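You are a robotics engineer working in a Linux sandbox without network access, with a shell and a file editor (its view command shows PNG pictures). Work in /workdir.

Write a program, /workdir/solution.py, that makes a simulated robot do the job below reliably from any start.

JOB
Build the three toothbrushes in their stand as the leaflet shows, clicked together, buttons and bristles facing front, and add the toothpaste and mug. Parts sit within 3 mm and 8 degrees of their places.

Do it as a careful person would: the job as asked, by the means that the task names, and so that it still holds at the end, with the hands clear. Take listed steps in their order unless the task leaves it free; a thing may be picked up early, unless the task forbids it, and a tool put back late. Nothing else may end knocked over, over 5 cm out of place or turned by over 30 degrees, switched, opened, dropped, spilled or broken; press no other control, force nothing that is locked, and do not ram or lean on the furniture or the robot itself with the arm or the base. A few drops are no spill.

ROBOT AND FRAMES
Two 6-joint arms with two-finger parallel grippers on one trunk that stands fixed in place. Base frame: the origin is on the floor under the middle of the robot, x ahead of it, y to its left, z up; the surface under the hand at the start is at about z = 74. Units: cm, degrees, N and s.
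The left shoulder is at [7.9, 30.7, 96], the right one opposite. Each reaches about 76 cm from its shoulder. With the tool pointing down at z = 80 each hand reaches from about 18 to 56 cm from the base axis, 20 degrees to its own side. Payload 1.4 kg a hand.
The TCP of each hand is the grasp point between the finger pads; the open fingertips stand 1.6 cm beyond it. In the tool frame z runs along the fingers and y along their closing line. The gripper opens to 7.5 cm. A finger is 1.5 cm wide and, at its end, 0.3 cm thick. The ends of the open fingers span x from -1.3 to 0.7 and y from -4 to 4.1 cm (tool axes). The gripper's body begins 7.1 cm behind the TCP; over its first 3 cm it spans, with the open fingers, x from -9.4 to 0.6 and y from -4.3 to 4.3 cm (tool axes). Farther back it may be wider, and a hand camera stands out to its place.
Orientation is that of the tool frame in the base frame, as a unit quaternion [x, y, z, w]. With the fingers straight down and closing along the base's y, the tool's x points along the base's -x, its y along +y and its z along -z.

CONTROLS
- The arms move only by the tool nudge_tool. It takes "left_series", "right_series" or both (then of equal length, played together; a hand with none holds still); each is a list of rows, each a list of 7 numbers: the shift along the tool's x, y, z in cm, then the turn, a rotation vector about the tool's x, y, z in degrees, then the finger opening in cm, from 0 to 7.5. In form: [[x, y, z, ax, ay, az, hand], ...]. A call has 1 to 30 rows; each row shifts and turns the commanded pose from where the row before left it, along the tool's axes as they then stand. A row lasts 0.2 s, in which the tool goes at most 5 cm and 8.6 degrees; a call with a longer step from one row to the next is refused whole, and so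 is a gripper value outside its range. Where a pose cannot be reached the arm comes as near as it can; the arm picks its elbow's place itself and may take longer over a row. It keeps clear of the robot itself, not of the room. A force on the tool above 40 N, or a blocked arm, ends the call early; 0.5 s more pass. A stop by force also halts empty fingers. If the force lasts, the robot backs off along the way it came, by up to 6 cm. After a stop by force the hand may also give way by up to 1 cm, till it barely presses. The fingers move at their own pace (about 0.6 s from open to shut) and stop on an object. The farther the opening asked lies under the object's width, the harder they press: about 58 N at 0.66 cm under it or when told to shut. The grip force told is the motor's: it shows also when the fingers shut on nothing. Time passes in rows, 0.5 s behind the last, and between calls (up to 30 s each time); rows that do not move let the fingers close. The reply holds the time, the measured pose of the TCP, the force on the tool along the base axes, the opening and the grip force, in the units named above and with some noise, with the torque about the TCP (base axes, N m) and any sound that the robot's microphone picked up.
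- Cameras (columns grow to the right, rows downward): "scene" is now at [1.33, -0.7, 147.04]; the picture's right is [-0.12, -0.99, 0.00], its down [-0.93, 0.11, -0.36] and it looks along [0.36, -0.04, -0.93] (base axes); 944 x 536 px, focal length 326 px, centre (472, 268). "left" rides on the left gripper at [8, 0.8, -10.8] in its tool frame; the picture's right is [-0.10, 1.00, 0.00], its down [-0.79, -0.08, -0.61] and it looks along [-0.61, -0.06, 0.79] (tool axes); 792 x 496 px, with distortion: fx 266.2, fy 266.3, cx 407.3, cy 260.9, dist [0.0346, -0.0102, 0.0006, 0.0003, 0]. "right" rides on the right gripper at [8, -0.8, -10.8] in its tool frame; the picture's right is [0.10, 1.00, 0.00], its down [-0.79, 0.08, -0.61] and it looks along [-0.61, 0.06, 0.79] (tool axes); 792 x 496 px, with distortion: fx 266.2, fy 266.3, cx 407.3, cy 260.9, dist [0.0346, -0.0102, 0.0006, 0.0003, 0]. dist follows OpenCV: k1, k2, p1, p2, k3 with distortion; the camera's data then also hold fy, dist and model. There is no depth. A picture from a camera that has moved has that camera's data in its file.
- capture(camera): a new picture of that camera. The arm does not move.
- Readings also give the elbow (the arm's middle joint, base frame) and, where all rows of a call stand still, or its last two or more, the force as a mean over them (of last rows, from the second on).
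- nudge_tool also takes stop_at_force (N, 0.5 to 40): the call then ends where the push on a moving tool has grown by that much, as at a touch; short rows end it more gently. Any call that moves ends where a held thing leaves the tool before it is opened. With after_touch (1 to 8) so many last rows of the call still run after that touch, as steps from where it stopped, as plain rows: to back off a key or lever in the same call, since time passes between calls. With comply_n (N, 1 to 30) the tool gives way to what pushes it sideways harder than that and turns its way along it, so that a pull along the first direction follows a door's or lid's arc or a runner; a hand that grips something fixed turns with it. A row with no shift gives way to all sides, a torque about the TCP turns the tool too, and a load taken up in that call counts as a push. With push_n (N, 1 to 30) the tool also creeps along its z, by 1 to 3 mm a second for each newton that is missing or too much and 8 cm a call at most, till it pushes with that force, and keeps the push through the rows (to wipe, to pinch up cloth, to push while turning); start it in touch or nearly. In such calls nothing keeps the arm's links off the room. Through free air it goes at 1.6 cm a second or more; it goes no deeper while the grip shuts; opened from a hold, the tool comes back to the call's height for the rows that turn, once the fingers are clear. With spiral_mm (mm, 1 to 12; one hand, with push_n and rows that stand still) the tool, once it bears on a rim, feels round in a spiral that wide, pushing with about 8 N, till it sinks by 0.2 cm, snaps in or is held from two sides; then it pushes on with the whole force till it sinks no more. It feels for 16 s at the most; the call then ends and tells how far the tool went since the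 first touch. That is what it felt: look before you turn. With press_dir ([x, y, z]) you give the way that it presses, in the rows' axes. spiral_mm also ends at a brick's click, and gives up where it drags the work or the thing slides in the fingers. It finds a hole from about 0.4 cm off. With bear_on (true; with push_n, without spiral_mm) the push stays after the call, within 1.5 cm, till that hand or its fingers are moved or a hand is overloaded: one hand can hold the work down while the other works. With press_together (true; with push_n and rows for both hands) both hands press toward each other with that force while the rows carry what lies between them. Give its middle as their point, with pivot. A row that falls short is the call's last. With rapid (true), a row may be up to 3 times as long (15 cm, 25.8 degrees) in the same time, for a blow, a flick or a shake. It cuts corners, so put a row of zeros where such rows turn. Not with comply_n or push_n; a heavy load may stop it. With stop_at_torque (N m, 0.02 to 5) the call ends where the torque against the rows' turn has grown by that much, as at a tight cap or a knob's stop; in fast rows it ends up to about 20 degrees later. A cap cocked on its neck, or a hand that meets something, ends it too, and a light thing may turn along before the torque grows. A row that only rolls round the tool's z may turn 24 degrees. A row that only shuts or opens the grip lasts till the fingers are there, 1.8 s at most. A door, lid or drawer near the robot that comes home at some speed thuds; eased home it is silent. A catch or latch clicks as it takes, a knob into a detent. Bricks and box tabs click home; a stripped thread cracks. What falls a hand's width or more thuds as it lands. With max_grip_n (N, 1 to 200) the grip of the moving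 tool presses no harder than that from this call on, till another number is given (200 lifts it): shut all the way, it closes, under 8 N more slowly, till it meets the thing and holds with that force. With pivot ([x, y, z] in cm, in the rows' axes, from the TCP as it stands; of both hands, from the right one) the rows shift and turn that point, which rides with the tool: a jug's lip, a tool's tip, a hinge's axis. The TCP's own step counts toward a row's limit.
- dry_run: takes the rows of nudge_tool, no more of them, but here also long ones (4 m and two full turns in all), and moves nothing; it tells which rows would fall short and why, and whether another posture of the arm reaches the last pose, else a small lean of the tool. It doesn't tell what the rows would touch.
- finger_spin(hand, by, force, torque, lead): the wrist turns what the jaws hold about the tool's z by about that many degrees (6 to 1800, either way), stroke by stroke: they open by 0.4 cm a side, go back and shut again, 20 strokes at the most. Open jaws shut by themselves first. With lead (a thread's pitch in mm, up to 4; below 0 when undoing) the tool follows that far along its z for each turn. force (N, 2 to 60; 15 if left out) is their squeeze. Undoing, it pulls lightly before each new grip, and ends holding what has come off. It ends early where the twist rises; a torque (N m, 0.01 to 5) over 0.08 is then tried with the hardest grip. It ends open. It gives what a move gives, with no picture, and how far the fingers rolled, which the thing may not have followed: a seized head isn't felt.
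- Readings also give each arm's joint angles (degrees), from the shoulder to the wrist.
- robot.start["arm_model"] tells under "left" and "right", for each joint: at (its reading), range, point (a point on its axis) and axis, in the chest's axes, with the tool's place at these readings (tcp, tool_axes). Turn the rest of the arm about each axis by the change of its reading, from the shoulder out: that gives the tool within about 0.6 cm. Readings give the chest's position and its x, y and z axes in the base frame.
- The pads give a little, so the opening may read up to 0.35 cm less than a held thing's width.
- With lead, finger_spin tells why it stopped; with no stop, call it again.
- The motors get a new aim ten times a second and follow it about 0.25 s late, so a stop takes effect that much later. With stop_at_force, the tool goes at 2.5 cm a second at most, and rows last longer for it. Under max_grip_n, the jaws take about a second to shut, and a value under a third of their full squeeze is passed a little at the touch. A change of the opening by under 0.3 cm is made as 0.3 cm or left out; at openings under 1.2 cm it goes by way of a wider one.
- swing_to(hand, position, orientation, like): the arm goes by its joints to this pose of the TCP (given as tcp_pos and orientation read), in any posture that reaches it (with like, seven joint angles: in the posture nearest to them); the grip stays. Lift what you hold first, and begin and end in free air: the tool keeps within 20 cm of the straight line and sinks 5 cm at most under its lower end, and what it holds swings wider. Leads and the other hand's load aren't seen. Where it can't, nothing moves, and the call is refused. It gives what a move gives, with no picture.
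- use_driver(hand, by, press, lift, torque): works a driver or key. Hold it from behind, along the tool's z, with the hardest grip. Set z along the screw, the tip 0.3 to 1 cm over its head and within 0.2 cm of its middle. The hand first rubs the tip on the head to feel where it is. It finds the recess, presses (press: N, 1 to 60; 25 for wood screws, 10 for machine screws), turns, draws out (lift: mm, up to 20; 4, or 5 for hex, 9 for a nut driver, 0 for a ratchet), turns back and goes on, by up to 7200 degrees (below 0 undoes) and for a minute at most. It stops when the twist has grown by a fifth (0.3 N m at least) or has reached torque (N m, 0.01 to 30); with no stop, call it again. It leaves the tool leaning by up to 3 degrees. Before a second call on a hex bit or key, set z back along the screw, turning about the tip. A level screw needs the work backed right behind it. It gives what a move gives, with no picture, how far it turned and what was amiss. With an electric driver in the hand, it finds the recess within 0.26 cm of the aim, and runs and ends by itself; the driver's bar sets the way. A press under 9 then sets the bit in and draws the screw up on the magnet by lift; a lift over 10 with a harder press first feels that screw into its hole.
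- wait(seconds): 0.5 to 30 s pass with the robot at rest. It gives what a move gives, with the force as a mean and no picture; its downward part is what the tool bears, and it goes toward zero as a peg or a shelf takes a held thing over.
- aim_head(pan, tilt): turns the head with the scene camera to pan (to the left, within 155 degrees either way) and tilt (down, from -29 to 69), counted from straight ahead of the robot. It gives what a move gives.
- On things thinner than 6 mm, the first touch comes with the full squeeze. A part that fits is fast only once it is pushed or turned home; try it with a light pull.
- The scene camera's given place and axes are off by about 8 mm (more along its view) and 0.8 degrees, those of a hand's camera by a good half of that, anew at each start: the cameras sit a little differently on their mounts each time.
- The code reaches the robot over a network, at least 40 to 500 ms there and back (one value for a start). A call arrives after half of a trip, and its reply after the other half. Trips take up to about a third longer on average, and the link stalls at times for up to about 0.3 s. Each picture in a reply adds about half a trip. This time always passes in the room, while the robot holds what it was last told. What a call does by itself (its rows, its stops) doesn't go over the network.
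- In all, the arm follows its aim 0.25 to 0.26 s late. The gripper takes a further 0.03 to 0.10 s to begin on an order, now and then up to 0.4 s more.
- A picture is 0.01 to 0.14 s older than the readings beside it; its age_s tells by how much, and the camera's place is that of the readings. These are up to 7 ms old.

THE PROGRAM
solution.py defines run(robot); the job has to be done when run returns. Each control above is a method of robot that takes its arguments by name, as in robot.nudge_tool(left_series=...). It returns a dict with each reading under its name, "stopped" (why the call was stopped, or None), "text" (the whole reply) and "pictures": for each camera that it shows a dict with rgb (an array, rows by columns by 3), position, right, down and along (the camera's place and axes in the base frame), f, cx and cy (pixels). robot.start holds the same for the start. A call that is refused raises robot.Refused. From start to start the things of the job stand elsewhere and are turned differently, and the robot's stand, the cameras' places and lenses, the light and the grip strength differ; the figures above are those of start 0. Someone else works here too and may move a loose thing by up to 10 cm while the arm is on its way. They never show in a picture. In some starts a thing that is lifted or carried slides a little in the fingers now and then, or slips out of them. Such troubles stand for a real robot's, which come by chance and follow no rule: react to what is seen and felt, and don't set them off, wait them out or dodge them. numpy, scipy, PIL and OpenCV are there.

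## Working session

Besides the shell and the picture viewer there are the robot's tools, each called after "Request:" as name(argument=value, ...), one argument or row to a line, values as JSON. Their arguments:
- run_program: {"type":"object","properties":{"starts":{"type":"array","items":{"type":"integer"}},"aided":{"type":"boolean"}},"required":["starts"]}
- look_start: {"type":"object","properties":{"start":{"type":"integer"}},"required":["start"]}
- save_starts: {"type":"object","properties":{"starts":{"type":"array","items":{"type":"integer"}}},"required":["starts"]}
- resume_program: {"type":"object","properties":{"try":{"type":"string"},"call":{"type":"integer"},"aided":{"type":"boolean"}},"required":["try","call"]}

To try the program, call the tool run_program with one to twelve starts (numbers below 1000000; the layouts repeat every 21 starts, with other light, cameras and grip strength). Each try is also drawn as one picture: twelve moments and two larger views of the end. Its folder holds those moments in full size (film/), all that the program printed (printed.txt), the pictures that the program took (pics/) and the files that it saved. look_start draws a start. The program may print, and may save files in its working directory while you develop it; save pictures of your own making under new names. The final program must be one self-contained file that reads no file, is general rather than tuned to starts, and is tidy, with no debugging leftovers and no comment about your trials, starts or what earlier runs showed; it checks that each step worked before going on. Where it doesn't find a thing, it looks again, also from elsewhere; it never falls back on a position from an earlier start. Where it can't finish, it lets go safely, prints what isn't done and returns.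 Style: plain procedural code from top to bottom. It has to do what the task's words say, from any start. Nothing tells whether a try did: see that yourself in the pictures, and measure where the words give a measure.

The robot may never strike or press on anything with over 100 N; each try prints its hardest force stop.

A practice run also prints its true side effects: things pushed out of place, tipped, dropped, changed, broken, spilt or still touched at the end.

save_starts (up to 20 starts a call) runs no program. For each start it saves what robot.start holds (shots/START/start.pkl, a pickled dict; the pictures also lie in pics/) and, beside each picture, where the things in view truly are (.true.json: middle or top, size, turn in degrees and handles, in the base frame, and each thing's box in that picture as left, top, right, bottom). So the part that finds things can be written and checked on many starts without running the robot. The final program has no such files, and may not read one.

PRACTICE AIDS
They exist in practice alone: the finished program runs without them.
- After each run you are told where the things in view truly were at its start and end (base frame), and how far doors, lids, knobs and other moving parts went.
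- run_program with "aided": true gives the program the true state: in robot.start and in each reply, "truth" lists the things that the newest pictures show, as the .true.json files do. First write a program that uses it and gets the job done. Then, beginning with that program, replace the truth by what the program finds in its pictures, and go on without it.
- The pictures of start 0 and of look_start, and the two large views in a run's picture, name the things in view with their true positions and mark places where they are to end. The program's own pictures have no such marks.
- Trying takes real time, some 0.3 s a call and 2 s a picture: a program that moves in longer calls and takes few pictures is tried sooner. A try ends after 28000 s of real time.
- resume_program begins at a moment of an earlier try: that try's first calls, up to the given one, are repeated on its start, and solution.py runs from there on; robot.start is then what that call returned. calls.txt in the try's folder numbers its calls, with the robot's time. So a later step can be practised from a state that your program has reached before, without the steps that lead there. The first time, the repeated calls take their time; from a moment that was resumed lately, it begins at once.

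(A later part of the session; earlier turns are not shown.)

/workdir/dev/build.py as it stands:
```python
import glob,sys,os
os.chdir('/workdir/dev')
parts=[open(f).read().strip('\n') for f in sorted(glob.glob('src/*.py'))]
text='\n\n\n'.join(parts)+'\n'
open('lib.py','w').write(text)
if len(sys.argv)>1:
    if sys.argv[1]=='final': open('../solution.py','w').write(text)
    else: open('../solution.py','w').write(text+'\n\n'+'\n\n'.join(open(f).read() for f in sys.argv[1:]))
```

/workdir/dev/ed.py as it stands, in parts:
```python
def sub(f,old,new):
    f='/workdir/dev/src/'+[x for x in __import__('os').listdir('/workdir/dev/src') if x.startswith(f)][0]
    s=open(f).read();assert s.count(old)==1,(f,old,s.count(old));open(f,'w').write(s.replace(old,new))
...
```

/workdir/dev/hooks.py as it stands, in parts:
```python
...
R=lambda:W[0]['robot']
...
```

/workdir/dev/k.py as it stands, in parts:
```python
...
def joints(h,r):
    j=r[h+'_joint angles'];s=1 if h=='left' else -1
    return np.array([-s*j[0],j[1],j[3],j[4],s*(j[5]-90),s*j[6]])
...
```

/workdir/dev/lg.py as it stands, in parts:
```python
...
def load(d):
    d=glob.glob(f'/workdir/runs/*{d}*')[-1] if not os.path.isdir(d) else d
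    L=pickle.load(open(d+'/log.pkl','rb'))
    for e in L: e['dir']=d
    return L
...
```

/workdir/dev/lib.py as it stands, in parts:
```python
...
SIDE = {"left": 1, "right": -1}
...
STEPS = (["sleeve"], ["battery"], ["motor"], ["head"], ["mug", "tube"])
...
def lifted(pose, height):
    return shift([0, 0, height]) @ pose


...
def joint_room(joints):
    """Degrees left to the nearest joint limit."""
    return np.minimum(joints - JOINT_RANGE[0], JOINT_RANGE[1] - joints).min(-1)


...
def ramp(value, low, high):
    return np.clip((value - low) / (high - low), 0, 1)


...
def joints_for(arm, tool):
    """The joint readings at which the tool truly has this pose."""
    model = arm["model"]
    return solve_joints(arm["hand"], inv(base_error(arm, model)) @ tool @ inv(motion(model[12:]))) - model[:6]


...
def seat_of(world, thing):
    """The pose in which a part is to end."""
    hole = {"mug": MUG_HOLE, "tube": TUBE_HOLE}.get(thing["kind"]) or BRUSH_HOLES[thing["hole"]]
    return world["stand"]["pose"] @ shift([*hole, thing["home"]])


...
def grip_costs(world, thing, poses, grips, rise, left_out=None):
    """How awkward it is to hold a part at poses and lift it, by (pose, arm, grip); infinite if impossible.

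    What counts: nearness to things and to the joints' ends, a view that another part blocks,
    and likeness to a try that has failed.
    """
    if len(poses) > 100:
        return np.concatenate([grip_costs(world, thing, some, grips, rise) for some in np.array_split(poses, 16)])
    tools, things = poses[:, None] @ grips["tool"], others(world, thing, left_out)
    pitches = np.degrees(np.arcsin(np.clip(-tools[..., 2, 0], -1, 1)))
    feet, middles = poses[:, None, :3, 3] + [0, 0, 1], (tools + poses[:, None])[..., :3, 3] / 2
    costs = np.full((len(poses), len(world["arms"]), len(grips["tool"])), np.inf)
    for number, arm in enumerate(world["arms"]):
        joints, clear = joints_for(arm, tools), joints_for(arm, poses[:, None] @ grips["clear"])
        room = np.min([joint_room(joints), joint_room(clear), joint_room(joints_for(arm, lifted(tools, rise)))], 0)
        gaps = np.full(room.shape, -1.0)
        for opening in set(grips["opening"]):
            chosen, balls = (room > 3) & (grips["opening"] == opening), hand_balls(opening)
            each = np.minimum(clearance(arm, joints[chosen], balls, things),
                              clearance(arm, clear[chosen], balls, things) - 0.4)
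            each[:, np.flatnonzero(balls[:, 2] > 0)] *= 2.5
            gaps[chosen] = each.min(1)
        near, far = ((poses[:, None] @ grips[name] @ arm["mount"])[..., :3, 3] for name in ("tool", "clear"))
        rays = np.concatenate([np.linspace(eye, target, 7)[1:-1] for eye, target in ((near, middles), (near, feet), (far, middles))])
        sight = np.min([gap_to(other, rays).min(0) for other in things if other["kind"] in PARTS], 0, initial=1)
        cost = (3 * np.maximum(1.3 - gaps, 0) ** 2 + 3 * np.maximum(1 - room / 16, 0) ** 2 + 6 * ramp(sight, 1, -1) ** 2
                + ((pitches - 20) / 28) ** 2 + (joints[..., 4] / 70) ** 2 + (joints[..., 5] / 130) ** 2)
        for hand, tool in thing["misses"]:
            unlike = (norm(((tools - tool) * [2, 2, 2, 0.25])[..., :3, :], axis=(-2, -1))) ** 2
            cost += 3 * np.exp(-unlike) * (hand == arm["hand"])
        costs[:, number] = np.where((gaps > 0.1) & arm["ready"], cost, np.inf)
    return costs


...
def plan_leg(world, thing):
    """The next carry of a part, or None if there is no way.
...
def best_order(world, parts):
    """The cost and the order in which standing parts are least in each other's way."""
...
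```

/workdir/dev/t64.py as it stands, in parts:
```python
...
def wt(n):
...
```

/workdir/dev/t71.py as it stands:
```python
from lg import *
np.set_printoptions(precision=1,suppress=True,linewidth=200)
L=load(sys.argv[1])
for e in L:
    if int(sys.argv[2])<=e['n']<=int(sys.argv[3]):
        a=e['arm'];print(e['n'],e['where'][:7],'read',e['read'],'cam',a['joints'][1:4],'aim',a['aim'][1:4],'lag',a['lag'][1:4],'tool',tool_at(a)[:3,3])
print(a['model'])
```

```bash
cd /workdir/dev; cat hooks.py log.py n2.sh n3.sh ed.py mkres.py y2.py t64.py t73.py; ls /workdir /workdir/runs 2>/dev/null | tail -50
```

```text
# ---- development hooks
NAMES={'sleeve':'battery sleeve','battery':'toothbrush battery','motor':'motor unit','head':'brush head','tube':'toothpaste tube','mug':'tooth mug'}
TS=[None]
def tr(kind,p):
    T=TRUTH[0] or [];s=[t for t in T if t['name']=='toothbrush stand'];c=[t for t in T if t['name']==NAMES[kind]]
    if s: TS[0]=upright([*s[0]['centre'][:2],74],s[0]['yaw'])
    if not c or TS[0] is None or p is None: return ''
    S=W[0]['stand']['pose'];p=TS[0]@inv(upright([*S[:2,3],74],yaw_of(S)))@p;mid=carry(p,[[0,0,SIZES[kind][2]/2]])[0]
    t=min(c,key=lambda t:norm(t['centre']-mid))
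    return f"|true {t['centre']-mid} z{t['foot_top_z'][0]} t{t['tilt']}"+(f" y{wrap(t['yaw']-yaw_of(p),TURN_PERIOD[kind]):.0f}" if kind in TURN_PERIOD else '')
def nm(t): return t['kind']+'.'+t.get('hole',t['colour'])[0]
def sh(k=1): return ' '.join(f"{f['share']:.2f}" for f in LOG[-1]['fits'][-k:])
def hook(name,after=None,before=None):
    f=globals()[name]
    def g(*a,**k):
        b=before(*a) if before else None;r=f(*a,**k)
        if after: after(r,b,*a)
        return r
    globals()[name]=g
R=lambda:W[0]['robot']
def _dl(w,t,l):
    T=l['tool'];P=t['pose']@T
    note('==',nm(t),l['arm']['hand'],'head',round(yaw_of(P@FINGERS_DOWN)),'pitch',round(np.degrees(np.arcsin(-P[2,0]))),f"cost {l['cost']:.1f}",
      f"FALLEN rel {tilt_of(T@FINGERS_DOWN):.0f} level {T[2,3]:.1f} open {l['opening']:.1f}" if fallen(t) else '','' if l['to_seat'] else f"relay {l['goal'][:2,3]} tilt {tilt_of(l['goal']):.0f}",'call',R().n)
hook('do_leg',lambda r,b,w,t,l:note('  END',r,'placed',t['placed']),_dl)
def _wo(w,t): CUR[0]=[k for k,x in enumerate(w['things']) if x is t][0]
hook('work_on',lambda r,b,w,t:r or note('  STALL',nm(t),t['stalls']+1),_wo)
def ps(t): return None if t['pose'] is None else f"{middle_of(t)} tilt {tilt_of(t['pose']):.0f} to {np.degrees(np.arctan2(*t['pose'][1::-1,2])):.0f}"
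hook('inspect',lambda r,b,w,t:note('  INSPECT',R().n,nm(t),r,ps(t),tr(t['kind'],t['pose'])))
hook('see_turn',lambda r,b,w,v,t:note('  turn',R().n,nm(t),r and f"doubt {r[1]:.1f} "+tr(t['kind'],upright(t['pose'][:3,3],r[0]))))
hook('find_turn',lambda r,b,w,t:note('  TURN',R().n,nm(t),f"doubt {t['yaw_doubt']:.1f}",tr(t['kind'],t['pose'])))
hook('see_home',lambda r,b,w,a,t,e:note('  home' if r else '  NOT HOME',R().n))
hook('follow_stand',lambda r,b,w,a,v:note('  FOLLOW STAND',step_between(b,w['stand']['pose'])),lambda w,a,v:w['stand']['pose'])
hook('see_part',lambda r,b,w,v,t,s:note('  see',R().n,r,sh(3),np.r_[(t['pose']-b)[:3,3],step_between(b,t['pose'])[5]],tr(t['kind'],t['pose'])),lambda w,v,t,s:t['pose'])
hook('see_board',lambda r,b,w,v:note('  board',sh(),step_between(b,w['board']['pose'])[[0,1,5]]),lambda w,v:w['board']['pose'])
def _sl(r,h,w,a,v):
    t,n=a['load']
    if not r: return note('  LOAD GONE',R().n,a['width']) 
    F=upright([0,0,0],yaw_of(v['tool']@FINGERS_DOWN))[:3,:3].T
    note('  load',R().n,'w',a['width'],sh(11),'foot',F@(v['tool']@n-v['tool']@h)[:3,3],'rot',F@(v['tool']@h)[:3,:3]@step_between(h,n)[3:],tr(t['kind'],v['tool']@n))
hook('see_load',_sl,lambda w,a,v:a['load'][1])
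hook('see_seat',lambda r,b,w,a,v:note('  seat',sh(1+(base_of(w,a['load'][0]) is not None)),None if r is None else f"base {(r-seat_of(w,a['load'][0]))[:2,3]} foot {foot_over(a,r)-[0,0,a['load'][0]['rim']]}"),lambda w,a,v:w['stand']['pose'])
def _sk(r,b,a,t,*s):
    F=upright([0,0,0],yaw_of(t@FINGERS_DOWN))[:3,:3].T;th=a['load'][0];S=seat_of(W[0],th)
    rel=lambda T:F@((T@a['load'][1])[:3,3]-S[:3,3])+[0,0,th['home']-th['rim']]
    if norm(rel(t)[:2])>3: return note('  SINK',R().n,'short',(tool_at(a)-t)[:3,3])
    x=''
    if PEEK and th['kind']=='head':
        q=a['joints'];look(a);a['joints']=q
        x=[(k['name'][:5],k['centre'],k['foot_top_z'][0],k['tilt'],k['yaw']) for k in TRUTH[0] or [] if k['name'] in ('motor unit','brush head') and norm(np.array(k['centre'][:2])-S[:2,3])<2.5]
    note('  SINK',R().n,*s,'aim',rel(t),'from',rel(b),'end',rel(tool_at(a)),x)
PEEK=False;FINAL=True
hook('sink',_sk,lambda a,*_:tool_at(a))
hook('press_home',lambda r,b,a,s:note('  PRESS',r,'calls',R().n-b,'foot',foot_over(a,s)),lambda a,s:R().n)
hook('relocate',lambda r,b,w,v,t,*_:note('  RELOCATE',R().n,nm(t),r,ps(t),tr(t['kind'],t['pose'])))
hook('gone',lambda r,b,w,v,t,*_:r and note('  GONE',R().n,nm(t)))
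hook('search',None,lambda w,t:note('  SEARCH',nm(t)))
hook('take',lambda r,b,w,t,l:r or note('  TAKE FAILED width',l['arm']['width']))
hook('calibrate',lambda r,b,w,a:note('calibrated',a['hand'],a['ready'],len(a['sights']),R().n))
_run2=run
def run(robot):
    _run2(robot)
    if TRUTH[0] and FINAL:
        r=robot.capture(camera='scene');TRUTH[0]=r['truth']
        for t in W[0]['parts']: note('FINAL',nm(t),t['placed'],tr(t['kind'],seat_of(W[0],t)))
hook('set_fingers',lambda r,b,a,*_:note('  grip',R().n,a['width'],R().last[a['hand']+'_grip_force']))

hook('route',lambda r,b,w,a,g,o,k:(a['load'] or r[1].min()<1 or k>4) and note('  route' if k<4 and r[1].min()>.3 else '  ROUTE',R().n,k,'top',round(tool_at(a,r[0])[:,2,3].max()-74,1),'gaps',r[1][[0,r[1].argmin(),-1]]))
hook('can_seat',lambda r,b,*a:r or note('  CANNOT SEAT'))
hook('in_sleeve',lambda r,b,*a:note('  in sleeve',r,sh(2)))
hook('plan_early_leg',lambda r,b,w,t:r and note('  EARLY',nm(t)))
hook('put_aside',None,lambda *a:note('  PUT ASIDE'))
# ---- development logging
import pickle as _pk, time as _tm, sys as _sys, traceback as _tb
np.set_printoptions(precision=2,suppress=True,linewidth=200)
LOG=[];CUR=[None];TRUTH=[None];_F=open('notes.txt','w');_T0=_tm.time()
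def note(*a): print(*a,file=_F,flush=True)
class Spy:
    def __init__(s,r): s.r=r;s.start=r.start;s.Refused=r.Refused;s.n=0;s.k=-1
    def __getattr__(s,k):
        f=getattr(s.r,k)
        def g(**kw):
            r=f(**kw);s.n+=1
            if k=='capture':
                s.k+=1;TRUTH[0]=r.get('truth');s.pic=r['pictures'][kw['camera']]
                if kw['camera']=='scene' and not hasattr(s,'saved') and TRUTH[0]: s.saved=1;_pk.dump(dict(pic=s.pic,truth=TRUTH[0]),open('scene.pkl','wb'))
            else:
                s.last=r
                extra=[l for l in r['text'].split('\n') if l and not l.startswith(('t:','stops so far','left_','right_','chest','head','left joints','right joints'))]
                if extra or r['stopped']: note('   #',s.n,'TEXT',str(extra)[:170])
            return r
        return g
_look=look
def look(arm):
    q=arm['joints'];v=_look(arm);R=arm['robot'];fr=_sys._getframe(1)
    LOG.append(dict(n=R.n,k=R.k,where=fr.f_code.co_name if fr.f_code.co_name!='look_at' else fr.f_back.f_code.co_name,hand=arm['hand'],pic={k:x for k,x in R.pic.items() if k!='rgb'},truth=TRUTH[0],read=q,
       arm={k:arm[k] for k in('hand','joints','aim','lag','width','opening','mount','told_mount','model','doubt','wood')},extra=dict(table=W[0].get('table'),scene_error=W[0]['scene_error'],state=[(t['pegged'],t['yaw_doubt'],t['rough']) for t in W[0]['things']],cur=CUR[0]),load=arm['load'] and (arm['load'][0]['kind'],arm['load'][0]['colour'],arm['load'][1].copy()),
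       things=[(t['kind'],t['colour'],None if t['pose'] is None else t['pose'].copy(),t['placed']) for t in W[0]['things']],fits=[]))
    v['n']=R.n;return v
_fit=fit
def fit(view,shape,pose,spread,search=0.0,blockers=(),frame=None):
    r=_fit(view,shape,pose,spread,search,blockers,frame)
    if LOG and view.get('n')==LOG[-1]['n'] and len(LOG[-1]['fits'])<16: LOG[-1]['fits'].append(dict(by=_sys._getframe(1).f_code.co_name,prior=pose,**{k:r[k] for k in('pose','share','count','found','blur') if k in r},**({'line':dict(pixels=r['line']['pixels'].astype(np.float32))} if 'line' in r else {})))
    return r
W=[None];_nw=new_world
def new_world(robot): W[0]=_nw(robot);return W[0]
_run=run
def run(robot):
    try: _run(Spy(robot))
    except Exception: note(_tb.format_exc());print(_tb.format_exc()[-600:])
    finally:
        note('real',round(_tm.time()-_T0),'cpu',round(_tm.process_time()));_pk.dump(LOG,open('log.pkl','wb'));_pk.dump(SCENES,open('scenes.pkl','wb'))
_sv=scene_view;SCENES=[]
def scene_view(world):
    v=_sv(world);R=world['robot']
    SCENES.append(dict(n=R.n,k=R.k,view={k:x for k,x in v.items() if k not in('rgb','robot')},arms=[{k:a[k] for k in('hand','joints','model')} for a in world['arms']],truth=TRUTH[0],
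       things=[(t['kind'],t['colour'],None if t['pose'] is None else t['pose'].copy(),t['placed']) for t in world['things']]))
    return v
#!/bin/bash
for d in /workdir/runs/$1*; do echo "--- $(basename $d)"; awk '/^==/{h=$0;next} /TEXT.*snap.\]/{next} /TEXT.*arm was blocked/{next} /^real/{next} /TURN.*doubt [12]/{next} /TEXT|GONE|RELOC|FAILED|SEARCH|real|None|DROP|INSP|TURN|STALL|NOT HOME|FOLLOW|Error|ROUTE|CANNOT|ASIDE|PRESS False|EARLY|broke/{if(h!="")print h; h=""; print}' $d/notes.txt | cut -c1-${2:-140} | head -${3:-25}; done
#!/bin/bash
grep -v "^  route\|grip\|^  see" | sed 's/\( [01]\.[0-9][0-9]\)\{10\} foot/ .. foot/' | cut -c1-150
def sub(f,old,new):
    f='/workdir/dev/src/'+[x for x in __import__('os').listdir('/workdir/dev/src') if x.startswith(f)][0]
    s=open(f).read();assert s.count(old)==1,(f,old,s.count(old));open(f,'w').write(s.replace(old,new))
def redef(f,name,new):
    import re
    f='/workdir/dev/src/'+[x for x in __import__('os').listdir('/workdir/dev/src') if x.startswith(f)][0]
    s=open(f).read();a=s.index(f'def {name}(');m=re.search(r'\n\n\n(def |# ---)',s[a:]);b=a+m.start() if m else len(s)
    open(f,'w').write(s[:a]+new.strip('\n')+(s[b:] if m else '\n'))
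# mkres.py RUN CALL script.py : solution.py = lib + log + hooks + state of that look + script (defines test(world, arm))
import sys,pickle,base64,subprocess
from lg import *
L=load(sys.argv[1]);n=int(sys.argv[2]);e=[e for e in L if e['n']==n][0]
arms={h:[x for x in L if x['hand']==h and x['n']<=n][-1]['arm'] for h in SIDE}
blob=base64.b64encode(pickle.dumps(dict(e={k:e[k] for k in('hand','load','things','extra')},arms=arms))).decode()
open('_st.py','w').write(f'''
import base64 as _b
ST=_pk.loads(_b.b64decode("{blob}"))
def _go(robot):
    e=ST['e'];robot.start=dict(robot.start,pictures={{h:dict(position=[0,0,0],right=[1,0,0],down=[0,1,0],along=[0,0,1]) for h in SIDE}}) if 'left_joint angles' in robot.start else None
    if robot.start is None: robot.start=dict(robot.r.wait(seconds=0.5),pictures={{h:dict(position=[0,0,0],right=[1,0,0],down=[0,1,0],along=[0,0,1]) for h in SIDE}})
    w=new_world(robot);w.update(table=e['extra']['table'],scene_error=e['extra']['scene_error'])
    for t,(k,c,p,placed),s in zip(w['things'],e['things'],e['extra']['state']): t.update(pose=p,placed=placed,pegged=s[0],yaw_doubt=s[1],rough=s[2],clicked=placed and k in PEG_ROWS,reachable=True)
    for a in w['arms']:
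        q=a['joints'];a.update(ST['arms'][a['hand']],ready=True,joints=q)
        if a['hand']!=e['hand']: a.update(aim=q,adrift=True)
    a=[a for a in w['arms'] if a['hand']==e['hand']][0];CUR[0]=e['extra']['cur']
    if e['load']: a['load']=(w['things'][CUR[0]],e['load'][2])
    test(w,a)
_run=_go;FINAL=False
''')
subprocess.run(['python3','build.py','log.py','hooks.py','_st.py',sys.argv[3]])
def test(w,a):
    t=a['load'][0];turn=min(spin(2,[0,180]),key=lambda T:abs(wrap(yaw_of(seat_of(w,t)@T)-yaw_of(tool_at(a)@a['load'][1]))))
    for k in range(5):
        r=insert(w,t,dict(arm=a,goal=turn));note('inserted',r is not None)
        slide(a,[lifted(tool_at(a),4)],1.0,False)
from lg import *
import json,time
NAMES={'sleeve':'battery sleeve','battery':'toothbrush battery','motor':'motor unit','head':'brush head','tube':'toothpaste tube','mug':'tooth mug'}
L0=load('026_start74')
def wt(n):
    T=[]
    for c in ('scene','left','right'):
        for t in json.load(open(f'/workdir/shots/{n}/pics/000_{c}.true.json'))['things']:
            if not any(u['name']==t['name'] and norm(np.subtract(u['centre'],t['centre']))<1 for u in T): T.append(t)
    w=world_of(L0[-1]);w['arms']=[dict([x for x in L0 if x['hand']==h][-1]['arm'],ready=True,load=None,model=np.zeros(18)) for h in SIDE]
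    w['block']['pose']=None
    for k,name in (('stand','toothbrush stand'),('board','peg board')):
        t=[t for t in T if t['name']==name];w[k]['pose']=upright([*t[0]['centre'][:2],74],t[0]['yaw']) if t else None
    w['leaflet']['pose']=None
    for kind in NAMES:
        c=[t for t in T if t['name']==NAMES[kind]]
        for i,p in enumerate(p for p in w['parts'] if p['kind']==kind):
            p.update(placed=False,rough=False,pose=upright([*c[i]['centre'][:2],c[i]['foot_top_z'][0]],c[i]['yaw']) if i<len(c) else None,pegged=kind in PEG_ROWS,yaw_doubt=1)
    if w['board']['pose'] is not None:
        m=[p for p in w['parts'] if p['kind']=='motor' and p['pose'] is not None]
        if m and min(norm((q-m[0]['pose'])[:2,3]) for q in pegs_of(w['board']['pose'],'motor'))>1: w['board']['pose']=w['board']['pose']@spin(2,180)
    return w
def gap(w,t,l,pose):
    a=l['arm'];return clearance(a,joints_for(a,(pose@l['tool'])[None]),hand_balls(l['opening']),others(w,t,base_of(w,t))).min()
if __name__=='__main__':
  for n in range(21):
    w=wt(n);s=f"{n:2d} {yaw_of(w['stand']['pose']):4.0f}";t0=time.time();worst=0;relays=0
    for kinds in STEPS:
        due=[p for p in w['parts'] if p['kind'] in kinds and p['pose'] is not None]
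        while due:
            t=best_order(w,due)[1][0];due=[p for p in due if p is not t]
            for i in range(4):
                l=plan_leg(w,t)
                if l is None: s+=f" {t['kind']}:NONE";break
                if l['to_seat']: break
                t['pose']=l['goal'];relays+=1
            if l and l['to_seat']:
                G=seat_of(w,t)@l['goal'];P=G@l['tool']
                if t['kind'] in('mug','tube') or l['cost']>7: s+=f" | {t['kind']} {l['arm']['hand'][0]} c{l['cost']:.1f} p{np.degrees(np.arcsin(-P[2,0])):.0f} h{wrap(yaw_of(P@FINGERS_DOWN)-yaw_of(w['stand']['pose'])):.0f} g{gap(w,t,l,lifted(G,t['release']-t['home'])):.1f}"
            t.update(pose=seat_of(w,t),placed=True)
        for p in w['parts']:
            if p['kind'] in kinds: p.update(pose=seat_of(w,p),placed=True)
    print(s,'relays',relays,flush=True)
from t64 import *
for n in map(int,sys.argv[1:]):
    w=wt(n);t0=time.time();s=f"{n:2d}"
    for p in w['parts']:
        if p['kind'] in('sleeve','battery'): p.update(pose=seat_of(w,p),placed=True)
    for t in w['parts'][-2:]:
        if t['pose'] is None: continue
        for i in range(3):
            l=plan_early_leg(w,t)
            if l is None: break
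            s+=f" EARLY {t['kind']} {t['pose'][:2,3]}->{l['goal'][:2,3]} c{l['cost']:.1f}";t['pose']=l['goal']
    for p in w['parts'][:-2]: p.update(pose=seat_of(w,p),placed=True)
    due=[p for p in w['parts'][-2:] if p['pose'] is not None]
    while due:
        t=best_order(w,due)[1][0];due=[p for p in due if p is not t]
        for i in range(4):
            l=plan_leg(w,t)
            if l is None: s+=f" {t['kind']}:NONE";break
            s+=f" | {t['kind']} {l['arm']['hand'][0]} c{l['cost']:.1f} w{l['width']:.1f}"+('' if l['to_seat'] else ' relay')
            if l['to_seat']: break
            t['pose']=l['goal']
        t.update(pose=seat_of(w,t),placed=True)
    print(s,f"{time.time()-t0:.0f}s",flush=True)
020_start47
021_start45
022_start53
022_start55
022_start56
022_start65
023_start66
023_start68
024_start68
024_start71
025_start63
025_start71
026_start72
026_start73
026_start74
026_start75
026_start76
026_start77
026_start78
026_start79
026_start80
026_start81
027_start73
028_start45
029_start75
029_start77
029_start78
029_start81
029_start82
029_start83
029_start84
029_start85
029_start86
029_start87
030_start86
031_start85
032_start85
033_start85
034_start100
034_start101
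034_start104
034_start88
034_start89
034_start90
034_start91
034_start92
034_start93
034_start94
034_start95
034_start97
```

```bash
cd /workdir/dev; cp -r src src_034; nproc; cat > t80.py <<'EOF'
from t64 import *
for n in map(int,sys.argv[1:]):
    w=wt(n);s=f"{n:2d}";relays=0
    for kinds in STEPS:
        due=[p for p in w['parts'] if p['kind'] in kinds and p['pose'] is not None]
        while due:
            t=best_order(w,due)[1][0];due=[p for p in due if p is not t]
            for i in range(4):
                l=plan_leg(w,t)
                if l is None: s+=f" {t['kind']}:NONE";break
                e0=joints_for(l['arm'],t['pose']@l['tool'])[2]
                if e0<42: s+=f" [take {t['kind']} e{e0:.0f}]"
                if l['to_seat']: break
                t['pose']=l['goal'];relays+=1;s+=f" R.{t['kind']}"
            if l and l['to_seat']:
                G=seat_of(w,t)@l['goal'];P=G@l['tool'];e=joints_for(l['arm'],lifted(P,t['hover']-t['home']))[2];e2=joints_for(l['arm'],P)[2]
                if min(e,e2)<50: s+=f" | {t['kind']}.{t.get('hole',' ')[0]} {l['arm']['hand'][0]} c{l['cost']:.1f} p{np.degrees(np.arcsin(-P[2,0])):.0f} e{e:.0f},{e2:.0f}"
            t.update(pose=seat_of(w,t),placed=True)
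        for p in w['parts']:
            if p['kind'] in kinds: p.update(pose=seat_of(w,p),placed=True)
    print(s,flush=True)
EOF
python3 build.py; (for g in "0 1 2 3 4 5" "6 7 8 9 10" "11 12 13 14 15" "16 17 18 19 20"; do OMP_NUM_THREADS=1 OPENBLAS_NUM_THREADS=1 timeout 550 python3 t80.py $g & done; wait) | sort -n
```

```text
2
 0 | sleeve.p l c0.7 p37 e50,52 | battery.t l c1.6 p44 e49,54 | battery.p l c0.7 p37 e45,51 R.head | head.t l c2.5 p50 e43,50 R.head R.tube
 1 | motor.t r c4.2 p50 e44,47 R.head R.head R.tube
 2 | sleeve.t l c2.3 p50 e47,48 | sleeve.p l c2.9 p50 e39,41 | sleeve.o r c2.3 p50 e49,50 | battery.o r c2.3 p50 e46,50 | battery.t l c2.3 p50 e44,48 | battery.p l c2.7 p50 e35,40 [take motor e37] | motor.t l c3.0 p50 e40,43 | motor.p r c5.2 p62 e39,41 | motor.o r c2.4 p50 e44,46 [take head e39] | head.t l c3.3 p54 e41,48 | head.p l c3.9 p58 e43,49 | head.o l c5.1 p62 e37,44 R.mug R.tube
 3 | motor.t r c2.3 p30 e49,53 | mug.  l c0.7 p37 e44,48 R.tube
 4 | battery.t l c0.7 p37 e47,53 R.head R.head R.head
 5 | sleeve.t r c0.7 p37 e46,49 | head.t r c3.8 p54 e41,48 [take tube e41] R.tube
 6 | sleeve.p l c3.5 p54 e33,34 | sleeve.o l c2.7 p50 e34,36 | battery.o r c0.3 p30 e44,51 R.head | head.o r c3.7 p50 e45,52 R.head R.head | mug.  l c3.0 p54 e47,49 | tube.  l c15.7 p54 e46,50
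 7 | sleeve.t l c0.3 p30 e48,51 | battery.p l c1.5 p20 e43,51 R.head | head.t l c2.7 p50 e50,56 R.head R.head
 8 [take battery e41] [take motor e37] R.head R.head | head.o r c2.8 p50 e41,48 R.tube | tube.  r c2.0 p44 e43,49 | mug.  l c3.1 p50 e46,50
 9 | sleeve.t l c1.4 p10 e35,40 | battery.p l c0.4 p10 e43,52 R.head R.head R.head R.tube
10 | battery.o r c0.0 p20 e38,48 | head.t r c4.6 p58 e42,48 R.head | mug.  l c0.8 p37 e42,46 R.tube
11 | sleeve.t l c0.3 p30 e48,51 R.motor R.head R.head R.head
12 | motor.p r c3.7 p50 e46,49 R.head R.head R.head R.tube
13 | battery.p r c1.7 p-0 e49,56 R.head | head.t l c2.9 p50 e46,53 [take head e37]
14 | head.t r c3.3 p54 e40,47
15 [take sleeve e42] | motor.t r c4.6 p58 e34,37 R.head R.head R.tube
16 R.head R.tube
17 | battery.t l c3.0 p54 e48,51 R.motor | motor.o r c1.0 p37 e50,53 R.head R.head R.head | head.o l c2.5 p50 e42,49 | mug.  l c1.5 p44 e45,49
18 | motor.t r c2.6 p30 e49,53 | head.t r c4.2 p50 e34,43
19 | battery.t r c0.0 p20 e39,48 [take mug e33]
20 [take sleeve e39] [take sleeve e41] | mug.  l c1.5 p44 e39,43 tube:NONE
```

```bash
cd /workdir/dev; grep -n "== head" -A28 /workdir/runs/034_start90/notes.txt | cut -d- -f2- | ./n3.sh | sed -n 1,110p
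```

```text
24.] tilt 0 call 255
  board 0.94 [0.03 0.06 0.36]
  load 262 w 1.09 1.00 foot [-0.05 -0.04 -0.07] rot [-0.77  0.11  0.01] |true [-0.37  0.01 -0.03] z77.3 t0 y0
  load 266 w 1.09 1.00 foot [0.   0.   0.01] rot [ 0.18 -0.02 -0.  ] |true [ 0.21 -0.13 -0.01] z75.9 t0 y1
  SINK 268 short [ 0.15 -0.13  0.27]
  END True placed False
18.] tilt 0 call 271
  board 0.82 [-0.24 -0.07 -1.05]
  load 279 w 1.16 1.00 foot [ 0.   -0.02  0.  ] rot [-0.44  0.02  0.01] |true [-0.25  0.06  0.01] z77.3 t1 y0
  load 283 w 1.16 1.00 foot [ 0. -0.  0.] rot [-0.15  0.01  0.  ] |true [ 0.3  -0.02 -0.02] z76.0 t0 y-0
  SINK 285 short [ 0.09 -0.01  0.25]
  END True placed False
75 pitch 30 cost 1.1   call 288
  load 297 w 1.09 1.00 foot [ 0.   -0.01  0.02] rot [-0.08 -0.01  0.  ] |true [ 0.1   0.13 -0.03] z76.6 t0 y-0
  load 300 w 1.09 1.00 foot [0.   0.01 0.01] rot [ 0.03 -0.03 -0.  ] |true [-0.02  0.07  0.01] z91.4 t1 y0
  seat 0.96 0.80 base [ 0.1  -0.21] foot [0.14 0.06 2.22]
  load 302 w 1.09 1.00 foot [-0. -0.  0.] rot [-0.04 -0.02  0.  ] |true [-0.03  0.15 -0.06] z90.0 t0 y0
  seat 0.97 0.68 base [ 0.08 -0.22] foot [ 0.02 -0.03  0.79]
  SINK 304 1.5 aim [ 0.09 -0.14 -0.28] from [ 0.07 -0.15  0.82] end [-0.14 -0.2  -0.63] 
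  SINK 305 1.5 aim [ 0.09 -0.14 -0.93] from [-0.14 -0.2  -0.63] end [ 0.24 -0.06 -0.7 ] 
   # 308 TEXT ['heard: snap', 'stopped in row 7 (right hand): the arm was blocked; the commanded pose is now the measured one']
  PRESS True calls 3 foot [-0.06 -0.18 13.24]
  END True placed True
60 pitch 44 cost 2.6   call 312
  load 320 w 1.05 1.00 foot [ 0.01 -0.02  0.  ] rot [-0.25 -0.09  0.  ] |true [ 0.26  0.16 -0.14] z76.7 t0 y-2
  load 323 w 1.05 1.00 foot [0.   0.02 0.01] rot [ 0.35 -0.04 -0.  ] |true [ 0.13 -0.1   0.01] z91.3 t0 y-2
  seat 0.96 0.93 base [0.15 0.05] foot [-0.05  0.24  2.12]
  load 325 w 1.05 1.00 foot [-0.  0. -0.] rot [ 0.02 -0.01 -0.  ] |true [ 0.12 -0.02 -0.14] z89.9 t0 y-1
  seat 0.97 0.94 base [ 0.2  -0.08] foot [0.21 0.09 0.7 ]
  SINK 327 1.5 aim [ 0.08  0.06 -0.24] from [0.2  0.06 1.15] end [-0.19  0.04 -0.59] 
  SINK 328 1.5 aim [ 0.08  0.06 -0.89] from [-0.19  0.04 -0.59] end [ 0.22  0.19 -0.66] 
   # 331 TEXT ['heard: snap', 'stopped in row 7 (right hand): the arm was blocked; the commanded pose is now the measured one']
  PRESS True calls 3 foot [-0.03 -0.01 13.24]
  END True placed True
24.] tilt 0 call 335
  board 0.98 [ 0.06 -0.07  0.69]
  load 343 w 1.16 1.00 foot [-0.   -0.01  0.  ] rot [-0.42  0.05  0.  ] |true [-0.37 -0.06 -0.02] z77.3 t0 y-0
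  ROUTE 344 3.5 top 8.1 gaps [0.27 0.27 1.6 ]
  load 347 w 1.16 1.00 foot [-0.01  0.   -0.  ] rot [ 0.43  0.03 -0.  ] |true [ 0.01 -0.09  0.08] z76.0 t0 y-0
  SINK 349 short [0.11 0.04 0.17]
  END True placed False
90 pitch 54 cost 3.3   call 352
  load 364 w 1.12 1.00 foot [0.   0.05 0.  ] rot [ 0.77 -0.06 -0.01] |true [-0.15  0.04 -0.33] z76.0 t1 y-0
  load 368 w 1.12 0.97 foot [-0.   -0.01 -0.01] rot [-0.25 -0.02  0.  ] |true [-0.43  0.17 -0.4 ] z90.3 t0 y-1
  seat 0.70 0.87 base [ 0.61 -0.34] foot [-0.06  0.67  1.13]
  load 370 w 1.12 0.98 foot [-0.    0.    0.01] rot [ 0.06  0.   -0.  ] |true [-0.85  0.57 -0.51] z89.2 t1 y-1
  seat 0.24 0.70 base [ 0.65 -0.58] foot [0.29 0.34 0.23]
   # 371 TEXT ['stopped in row 11 (left hand): the force on the tool passed its limit at 40 N (the readings are from after the stop); the commanded po
  load 374 w 1.12 0.98 foot [-0.    0.   -0.01] rot [ 0.09  0.02 -0.  ] |true [-0.81  0.4  -0.37] z92.1 t0 y-1
  seat 0.00 0.77 base [ 0.65 -0.35] foot [0.36 0.88 2.86]
  load 376 w 1.12 0.97 foot [-0.  0.  0.] rot [0.01 0.01 0.  ] |true [-0.94  0.68 -0.89] z89.2 t0 y-1
  seat 0.46 0.72 base [ 0.97 -0.63] foot [0.04 0.17 0.25]
   # 377 TEXT ['stopped in row 8 (left hand): the force on the tool passed its limit at 40 N (the readings are from after the stop); the commanded pos
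  load 380 w 1.12 0.87 .. foot [0.   0.01 0.  ] rot [ 0.12  0.01 -0.02] |true [-0.2   0.01  1.45] z87.3 t7 y-1
  seat 0.42 0.45 None
  FOLLOW STAND [0.2  0.26 0.   0.   0.   0.27]
  seat 0.89 0.59 base [-0.14 -0.05] foot [ 0.82  2.33 -1.56]
  load 382 w 1.12 0.97 foot [-0.   -0.02 -0.  ] rot [-0.18  0.02 -0.  ] |true [-0.3   0.36 -0.24] z89.2 t0 y-1
  seat 0.78 0.81 base [ 0.54 -0.48] foot [-0.1  -0.03  0.03]
  SINK 384 1.5 aim [ 0.22 -0.15 -0.81] from [ 0.15 -0.26  0.17] end [ 0.61 -0.11 -0.08] 
  SINK 386 1.5 aim [-0.21 -0.16 -0.81] from [-0.76 -0.07 -0.38] end [-0.2  -0.12 -0.61] 
  SINK 388 1.5 aim [ 0.42  0.04 -0.81] from [-0.01  0.09 -0.44] end [ 0.65 -0.05 -0.65] 
  SINK 390 1.5 aim [ 0.42 -0.34 -0.81] from [ 0.15 -0.28 -0.45] end [ 0.74 -0.32 -0.62] 
  SINK 392 1.5 aim [-0.09 -0.15 -0.81] from [-0.32 -0.1  -0.08] end [ 0.12 -0.25 -0.65] 
  PUT ASIDE
```

```bash
cd /workdir/dev; cat > e.py <<'EOF'
from ed import *
sub('61','''        joints, clear = joints_for(arm, tools), joints_for(arm, poses[:, None] @ grips["clear"])
        room = np.min([joint_room(joints), joint_room(clear), joint_room(joints_for(arm, lifted(tools, rise)))], 0)
''','''        joints, raised, clear = (joints_for(arm, some) for some in (tools, lifted(tools, rise), poses[:, None] @ grips["clear"]))
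        room, elbow = joint_room(np.array([joints, raised, clear])).min(0), np.minimum(joints, raised)[..., 2]
''')
sub('61','''                + ((pitches - 20) / 28) ** 2 + (joints[..., 4] / 70) ** 2 + (joints[..., 5] / 130) ** 2)
''','''                + 9 * ramp(elbow, 50, 25) ** 2 + ((pitches - 20) / 28) ** 2 + (joints[..., 4] / 70) ** 2
                + (joints[..., 5] / 130) ** 2)
''')
sub('61','''    What counts: nearness to things and to the joints' ends, a view that another part blocks,
    and likeness to a try that has failed.''','''    What counts: nearness to things and to the joints' ends, a stretched arm, a view that another
    part blocks, and likeness to a try that has failed.''')
EOF
python3 e.py; python3 build.py; grep -n "def ramp" -A4 lib.py; (for g in "0 1 2 3 4 5 6 7 8 9 10" "11 12 13 14 15 16 17 18 19 20"; do OMP_NUM_THREADS=1 OPENBLAS_NUM_THREADS=1 timeout 550 python3 t80.py $g & done; wait) | sort -n
```

```text
364:def ramp(value, low, high):
365-    return np.clip((value - low) / (high - low), 0, 1)
366-
367-
368-def likeness(rgb, colour, wood):
 0 | sleeve.p l c0.8 p37 e50,52 | battery.t l c1.6 p44 e49,54 | battery.p l c1.3 p37 e45,51 R.head R.head R.tube
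 1 | motor.t r c4.9 p50 e44,47 R.head R.head R.tube
 2 | sleeve.t l c2.5 p50 e47,48 | sleeve.p l c3.6 p54 e46,47 | sleeve.o r c2.3 p50 e49,50 | battery.o r c2.7 p50 e46,50 | motor.p r c7.2 p62 e39,41 | motor.o r c3.2 p54 e49,51 | head.o l c8.8 p62 e37,44 R.mug R.tube
 3 | motor.t r c2.4 p30 e49,53 R.tube
 4 | battery.t l c1.1 p37 e47,53 R.head R.head R.head
 5 | sleeve.t r c1.0 p37 e46,49 | head.t r c5.4 p58 e49,55 R.tube
 6 | sleeve.p l c4.7 p58 e45,46 | sleeve.o l c3.2 p54 e49,50 R.head R.head R.head | head.o r c4.5 p50 e45,52 | mug.  l c3.2 p54 e47,49 | tube.  l c16.1 p54 e46,50
 7 | sleeve.t l c0.4 p30 e48,51 R.head | head.t l c2.8 p50 e50,56 R.head R.head
 8 [take battery e41] R.head R.head R.tube
 9 R.head R.head R.head R.tube
10 | head.t r c5.6 p62 e50,55 R.head R.tube
11 | sleeve.t l c0.4 p30 e48,51 R.motor R.head R.head R.head
12 R.head R.head R.head R.tube
13 | battery.p r c1.8 p-0 e49,56 R.head
14 | head.t r c4.4 p58 e50,55
15 R.head R.head R.tube
16 R.head R.tube
17 | battery.t l c3.1 p54 e48,51 R.motor | motor.o r c1.0 p37 e50,53 R.head R.head R.head | mug.  l c2.0 p44 e45,49
18 | motor.t r c2.7 p30 e49,53 | head.t r c5.3 p58 e49,55
19 R.mug
20 tube:NONE
```

```bash
cd /workdir/dev; python3 t71.py 034_start90 360 385; python3 - <<'EOF'
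from lg import *
for r in ('034_start90','034_start97','034_start88','034_start89'):
    L=load(r)
    for h in SIDE: print(r,h,np.round([x for x in L if x['hand']==h][-1]['arm']['model'],1))
EOF
```

```text
361 reach_f read [-50.3  69.5  53.5   6.9 -32.  -20.2] cam [69.7 52.7  7.5] aim [69.3 54.6  5.9] lag [-0.2  1.  -0.8] tool [ 44.2 -23.5  77.9]
364 take read [-50.4  67.1  52.8  10.6 -32.  -20.1] cam [67.6 51.7 11.4] aim [66.1 53.7 10. ] lag [-0.2  1.  -0.8] tool [ 44.1 -23.4  80. ]
368 line_up read [-37.8  62.   31.3  30.2   5.6  11.2] cam [62.9 29.2 31.3] aim [61.6 31.3 30. ] lag [-0.3 -0.  -0.2] tool [62.1 -9.3 94.5]
370 line_up read [-37.7  65.   27.5  31.2   6.   11.6] cam [66.4 24.5 32.9] aim [65.3 25.1 31.9] lag [-0.  -1.2  0.3] tool [62.6 -9.4 93.5]
374 line_up read [-37.6  68.3  16.8  40.2   6.5  12.3] cam [68.5 13.8 41.4] aim [70.  12.4 42.8] lag [0. 0. 0.] tool [62.2 -8.9 96.3]
376 line_up read [-37.7  65.7  24.8  30.8   5.8  11.5] cam [67.3 22.7 32.7] aim [67.4 21.5 34.2] lag [ 0.8 -1.7  1.7] tool [62.9 -9.7 93.9]
380 line_up read [-37.3  66.9  26.7  38.9   5.8  11.1] cam [68.  24.4 40.4] aim [65.7 27.3 38.1] lag [0. 0. 0.] tool [60.7 -7.6 89.9]
382 line_up read [-37.8  61.5  35.8  25.2   6.1  11.4] cam [62.2 34.2 26.2] aim [61.7 36.5 26.3] lag [0.1 0.7 1.1] tool [62.4 -9.5 93.2]
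[ 0.3  0.2  0.2  2.8  1.3 -5.6  2.3  0.1  0.2  0.3  0.3  0.   0.3 -0.1 -0.   0.6  0.   0.1]
034_start90 left [ 0.3  0.2  0.2  2.8  1.3 -5.6  2.3  0.1  0.2  0.3  0.3  0.   0.3 -0.1 -0.   0.6  0.   0.1]
034_start90 right [ 0.   0.9  0.1 -2.5  0.7 -2.6  0.4  0.4  0.3 -0.  -0.6  0.   0.2 -0.1 -0.1  0.1 -0.4  0.1]
034_start97 left [-0.3  1.2  0.7 -2.7  0.1 -0.8 -0.9  0.2 -0.1 -0.1 -1.5 -0.   0.2  0.  -0.1 -0.1  0.1  0. ]
034_start97 right [ 0.2  0.4  0.4 -7.1 -2.5 -0.4 -3.3  0.3  0.1  0.6 -1.   0.   0.3 -0.   0.  -0.2  0.7  0. ]
034_start88 left [-0.1  1.  -0.3  1.   0.6 -1.8  0.3  1.5 -0.2  0.2 -0.9 -0.   0.3 -0.  -0.3 -0.5  0.1  0. ]
034_start88 right [-0.4  0.9 -0.4  0.7  1.1 -3.5  0.   1.3 -0.1 -0.3 -0.9 -0.   0.2 -0.   0.  -0.4  0.1  0.1]
034_start89 left [ 0.4  0.8  0.5  1.9  0.5  1.3  0.7 -1.2 -0.  -0.  -1.   0.   0.4  0.1  0.   0.1  0.3 -0. ]
034_start89 right [ 0.6  0.5  0.   3.9  0.1  2.6  1.8 -1.2 -0.6 -0.5 -1.   0.   0.2  0.  -0.   0.   0.  -0.1]
```

```bash
cd /workdir/dev; awk '/^== head/{p=1} /^== (tube|mug)/{p=0} p' /workdir/runs/034_start104/notes.txt | grep -v "route\|grip\|board" | sed 's/\( [01]\.[0-9][0-9]\)\{10\} foot/ .. foot/' | cut -c1-190 | tail -48; grep FINAL /workdir/runs/034_start104/notes.txt | tail -8
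```

```text
== head.t right head -24 pitch 50 cost 4.1   call 265
  see 267 True 0.96 0.96 0.97 [ 0.04  0.07 -0.02  0.22] |true [-0.6   0.28  0.  ] z74.8 t0 y-1
  see 269 True 0.87 0.91 0.91 [0.12 0.04 0.02 0.13] |true [-0.72  0.23 -0.01] z74.8 t0 y-1
  load 272 w 1.05 1.00 foot [ 0.01 -0.02  0.07] rot [-0.49 -0.04  0.01] |true [-0.62  0.15 -0.04] z77.5 t0 y0
  load 276 w 1.09 1.00 foot [0.   0.01 0.  ] rot [ 0.34 -0.08 -0.  ] |true [-0.03  0.04 -0.33] z90.5 t0 y0
  seat 0.00 0.93 base [-0.07 -0.03] foot [-0.17  0.28  1.2 ]
  load 278 w 1.09 0.98 foot [ 0. -0. -0.] rot [-0.2  -0.07  0.  ] |true [-0.05  0.05 -0.35] z90.2 t0 y0
  seat 0.00 0.92 base [-0.12 -0.08] foot [-0.05 -0.15  0.93]
  SINK 280 1.5 aim [-0.19 -0.07  0.08] from [-0.22 -0.17  1.59] end [-0.35 -0.12 -0.31] 
  SINK 281 1.5 aim [-0.19 -0.07 -0.61] from [-0.35 -0.12 -0.31] end [-0.1   0.1  -0.34] 
   # 284 TEXT ['heard: snap', 'stopped in row 7 (right hand): the arm was blocked; the commanded pose is now the measured one']
  PRESS True calls 3 foot [-0.24 -0.19 13.26]
  END True placed True
== head.p right head -24 pitch 37 cost 1.0   call 288
  see 291 True 0.96 0.96 0.96 [-0.05 -0.04  0.07  0.14] |true [-0.59  0.14 -0.09] z74.8 t0 y-0
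  see 293 True 0.97 0.97 0.97 [-0.02  0.02 -0.01  0.16] |true [-0.57  0.11 -0.08] z74.8 t0 y-1
  load 296 w 1.05 1.00 foot [ 0.   -0.04  0.01] rot [-0.56 -0.03  0.01] |true [-0.62  0.26 -0.06] z77.3 t1 y0
  load 299 w 1.05 0.97 foot [-0.05  0.09 -0.07] rot [1.44 0.23 0.01] |true [ 0.13  0.01 -0.21] z91.1 t8 y-1
  seat 1.00 0.88 base [ 0.07 -0.03] foot [-0.06 -0.06  1.92]
  load 301 w 1.05 0.97 foot [-0.02  0.    0.  ] rot [0.18 0.16 0.  ] |true [ 0.22 -0.09 -0.1 ] z90.0 t9 y-2
  seat 0.98 0.83 base [0.01 0.07] foot [-0.09 -0.12  0.88]
  SINK 303 1.5 aim [-0.06  0.03 -0.1 ] from [-0.15 -0.07  0.67] end [-0.03  0.07 -0.42] 
  SINK 304 1.5 aim [-0.06  0.03 -0.72] from [-0.03  0.07 -0.42] end [ 0.26  0.25 -0.39] 
   # 307 TEXT ['stopped in row 7 (right hand): the arm was blocked; the commanded pose is now the measured one']
   # 308 TEXT ['heard: snap', 'stopped in row 6 (right hand): the force on the tool passed its limit at 43 N (the readings are from after the stop); the commanded pose is now the measu
  PRESS True calls 4 foot [-0.24  1.22 13.35]
  END True placed True
== head.o right head -24 pitch 30 cost 0.4   call 312
  see 315 True 0.93 0.93 0.94 [ 0.08 -0.01 -0.    0.24] |true [-0.53  0.11 -0.02] z74.8 t0 y-0
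  see 317 True 0.94 0.94 0.93 [ 0.05 -0.03  0.04  0.24] |true [-0.58  0.14 -0.06] z74.8 t0 y-1
  load 320 w 1.09 1.00 foot [-0.02 -0.01 -0.02] rot [-0.37  0.04  0.  ] |true [-0.58  0.27  0.01] z77.4 t1 y3
  load 324 w 1.09 1.00 foot [-0.01 -0.   -0.01] rot [-0.12  0.01 -0.  ] |true [-0.19  0.07 -0.08] z91.1 t0 y3
  seat 1.00 0.82 base [ 0.14 -0.09] foot [-0.02 -0.1   1.89]
  load 326 w 1.09 1.00 foot [-0.    0.    0.02] rot [ 0.09  0.01 -0.  ] |true [-0.24  0.13 -0.13] z90.1 t0 y3
  seat 1.00 0.72 base [ 0.16 -0.11] foot [-0.12  0.02  0.91]
  SINK 328 1.5 aim [ 0.07 -0.09 -0.15] from [ 0.01 -0.22  0.94] end [-0.12 -0.13 -0.42] 
  SINK 329 1.5 aim [ 0.07 -0.09 -0.72] from [-0.12 -0.13 -0.42] end [ 0.02  0.04 -0.47] 
   # 331 TEXT ['heard: snap']
  PRESS True calls 3 foot [ 0.07  0.14 13.32]
  END True placed True
FINAL motor.t True |true [ 0.09 -0.06  0.  ] z78.8 t0 y-3
FINAL motor.p True |true [0.02 0.03 0.  ] z78.8 t0 y-5
FINAL motor.o True |true [0.05 0.02 0.  ] z78.8 t0 y-2
FINAL head.t True |true [-0.11 -0.06  0.1 ] z87.3 t0 y0
FINAL head.p True |true [-0.18  0.13  0.1 ] z87.3 t0 y-9
FINAL head.o True |true [-0.15  0.02  0.1 ] z87.3 t0 y3
FINAL mug.y True |true [-0.05 -0.02 -0.05] z74.8 t0
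FINAL tube.b True |true [-0.02 -0.09  0.  ] z74.8 t0 y-1
```

```bash
cd /workdir/runs; for k in motor head tube; do echo $k; cat 026*/notes.txt 029*/notes.txt 034*/notes.txt | grep "FINAL $k.* True" | grep -o "y-\?[0-9]*$" | tr -d y | sort -n | uniq -c | awk '{printf "%s:%s ",$2,$1}'; echo; done; for d in 026* 029* 034*; do echo "$d $(grep 'FINAL \(motor\|head\)' $d/notes.txt | grep -o 'y-\?[0-9]*$' | tr -d y | tr '\n' ' ')"; done
```

```text
motor
-5:1 -4:2 -3:9 -2:19 -1:26 0:18 1:9 2:6 14:1 
head
-9:1 -4:1 -3:1 -2:6 -1:21 0:39 1:12 2:3 3:5 19:1 
tube
-4:3 -3:1 -2:1 -1:4 -0:1 0:10 1:5 2:3 
026_start72 -2 -1 -1 0 0 0 
026_start73 -3 -2 -2 0 -1 1 
026_start74 -1 -2 1 -1 -2 3 
026_start75 -3 -3 -3 0 0 2 
026_start76 2 -1 0 0 1 -2 
026_start77 0 -1 -1 0 0 0 
026_start78 0 0 -1 0 0 0 
026_start79 -3 1 2 1 -1 3 
026_start80 0 -1 0 -1 -2 0 
026_start81 14 14 -3 19 19 -3 
029_start75 0 -3 1 0 0 0 
029_start77 -1 -3 -1 0 0 -1 
029_start78 -1 -3 -1 -1 1 0 
029_start81 -2 -2 -1 0 -1 -1 
029_start82 -1 -1 0 -1 0 1 
029_start83 -2 -1 -2 -1 0 -2 
029_start84 -4 -1 -1 0 1 0 
029_start85 -2 -1 -2 0 -2 -1 
029_start86 -1 2 -2 1 0 0 
029_start87 0 -2 -2 -1 -4 -1 
034_start100 1 0 0 0 3 -2 
034_start101 1 0 -1 -1 -1 0 
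034_start104 -3 -5 -2 0 -9 3 
034_start88 2 1 0 -1 -1 3 
034_start89 -1 -2 -1 0 0 0 
034_start90 1 1 20 1 1 1 
034_start91 1 0 -2 -1 1 2 
034_start92 2 0 1 1 1 0 
034_start93 0 -1 0 -1 1 0 
034_start94 -4 -1 -2 0 -1 0 
034_start95 -2 0 -1 -1 0 0 
034_start97 2 -2 -1 2 0 0 
```

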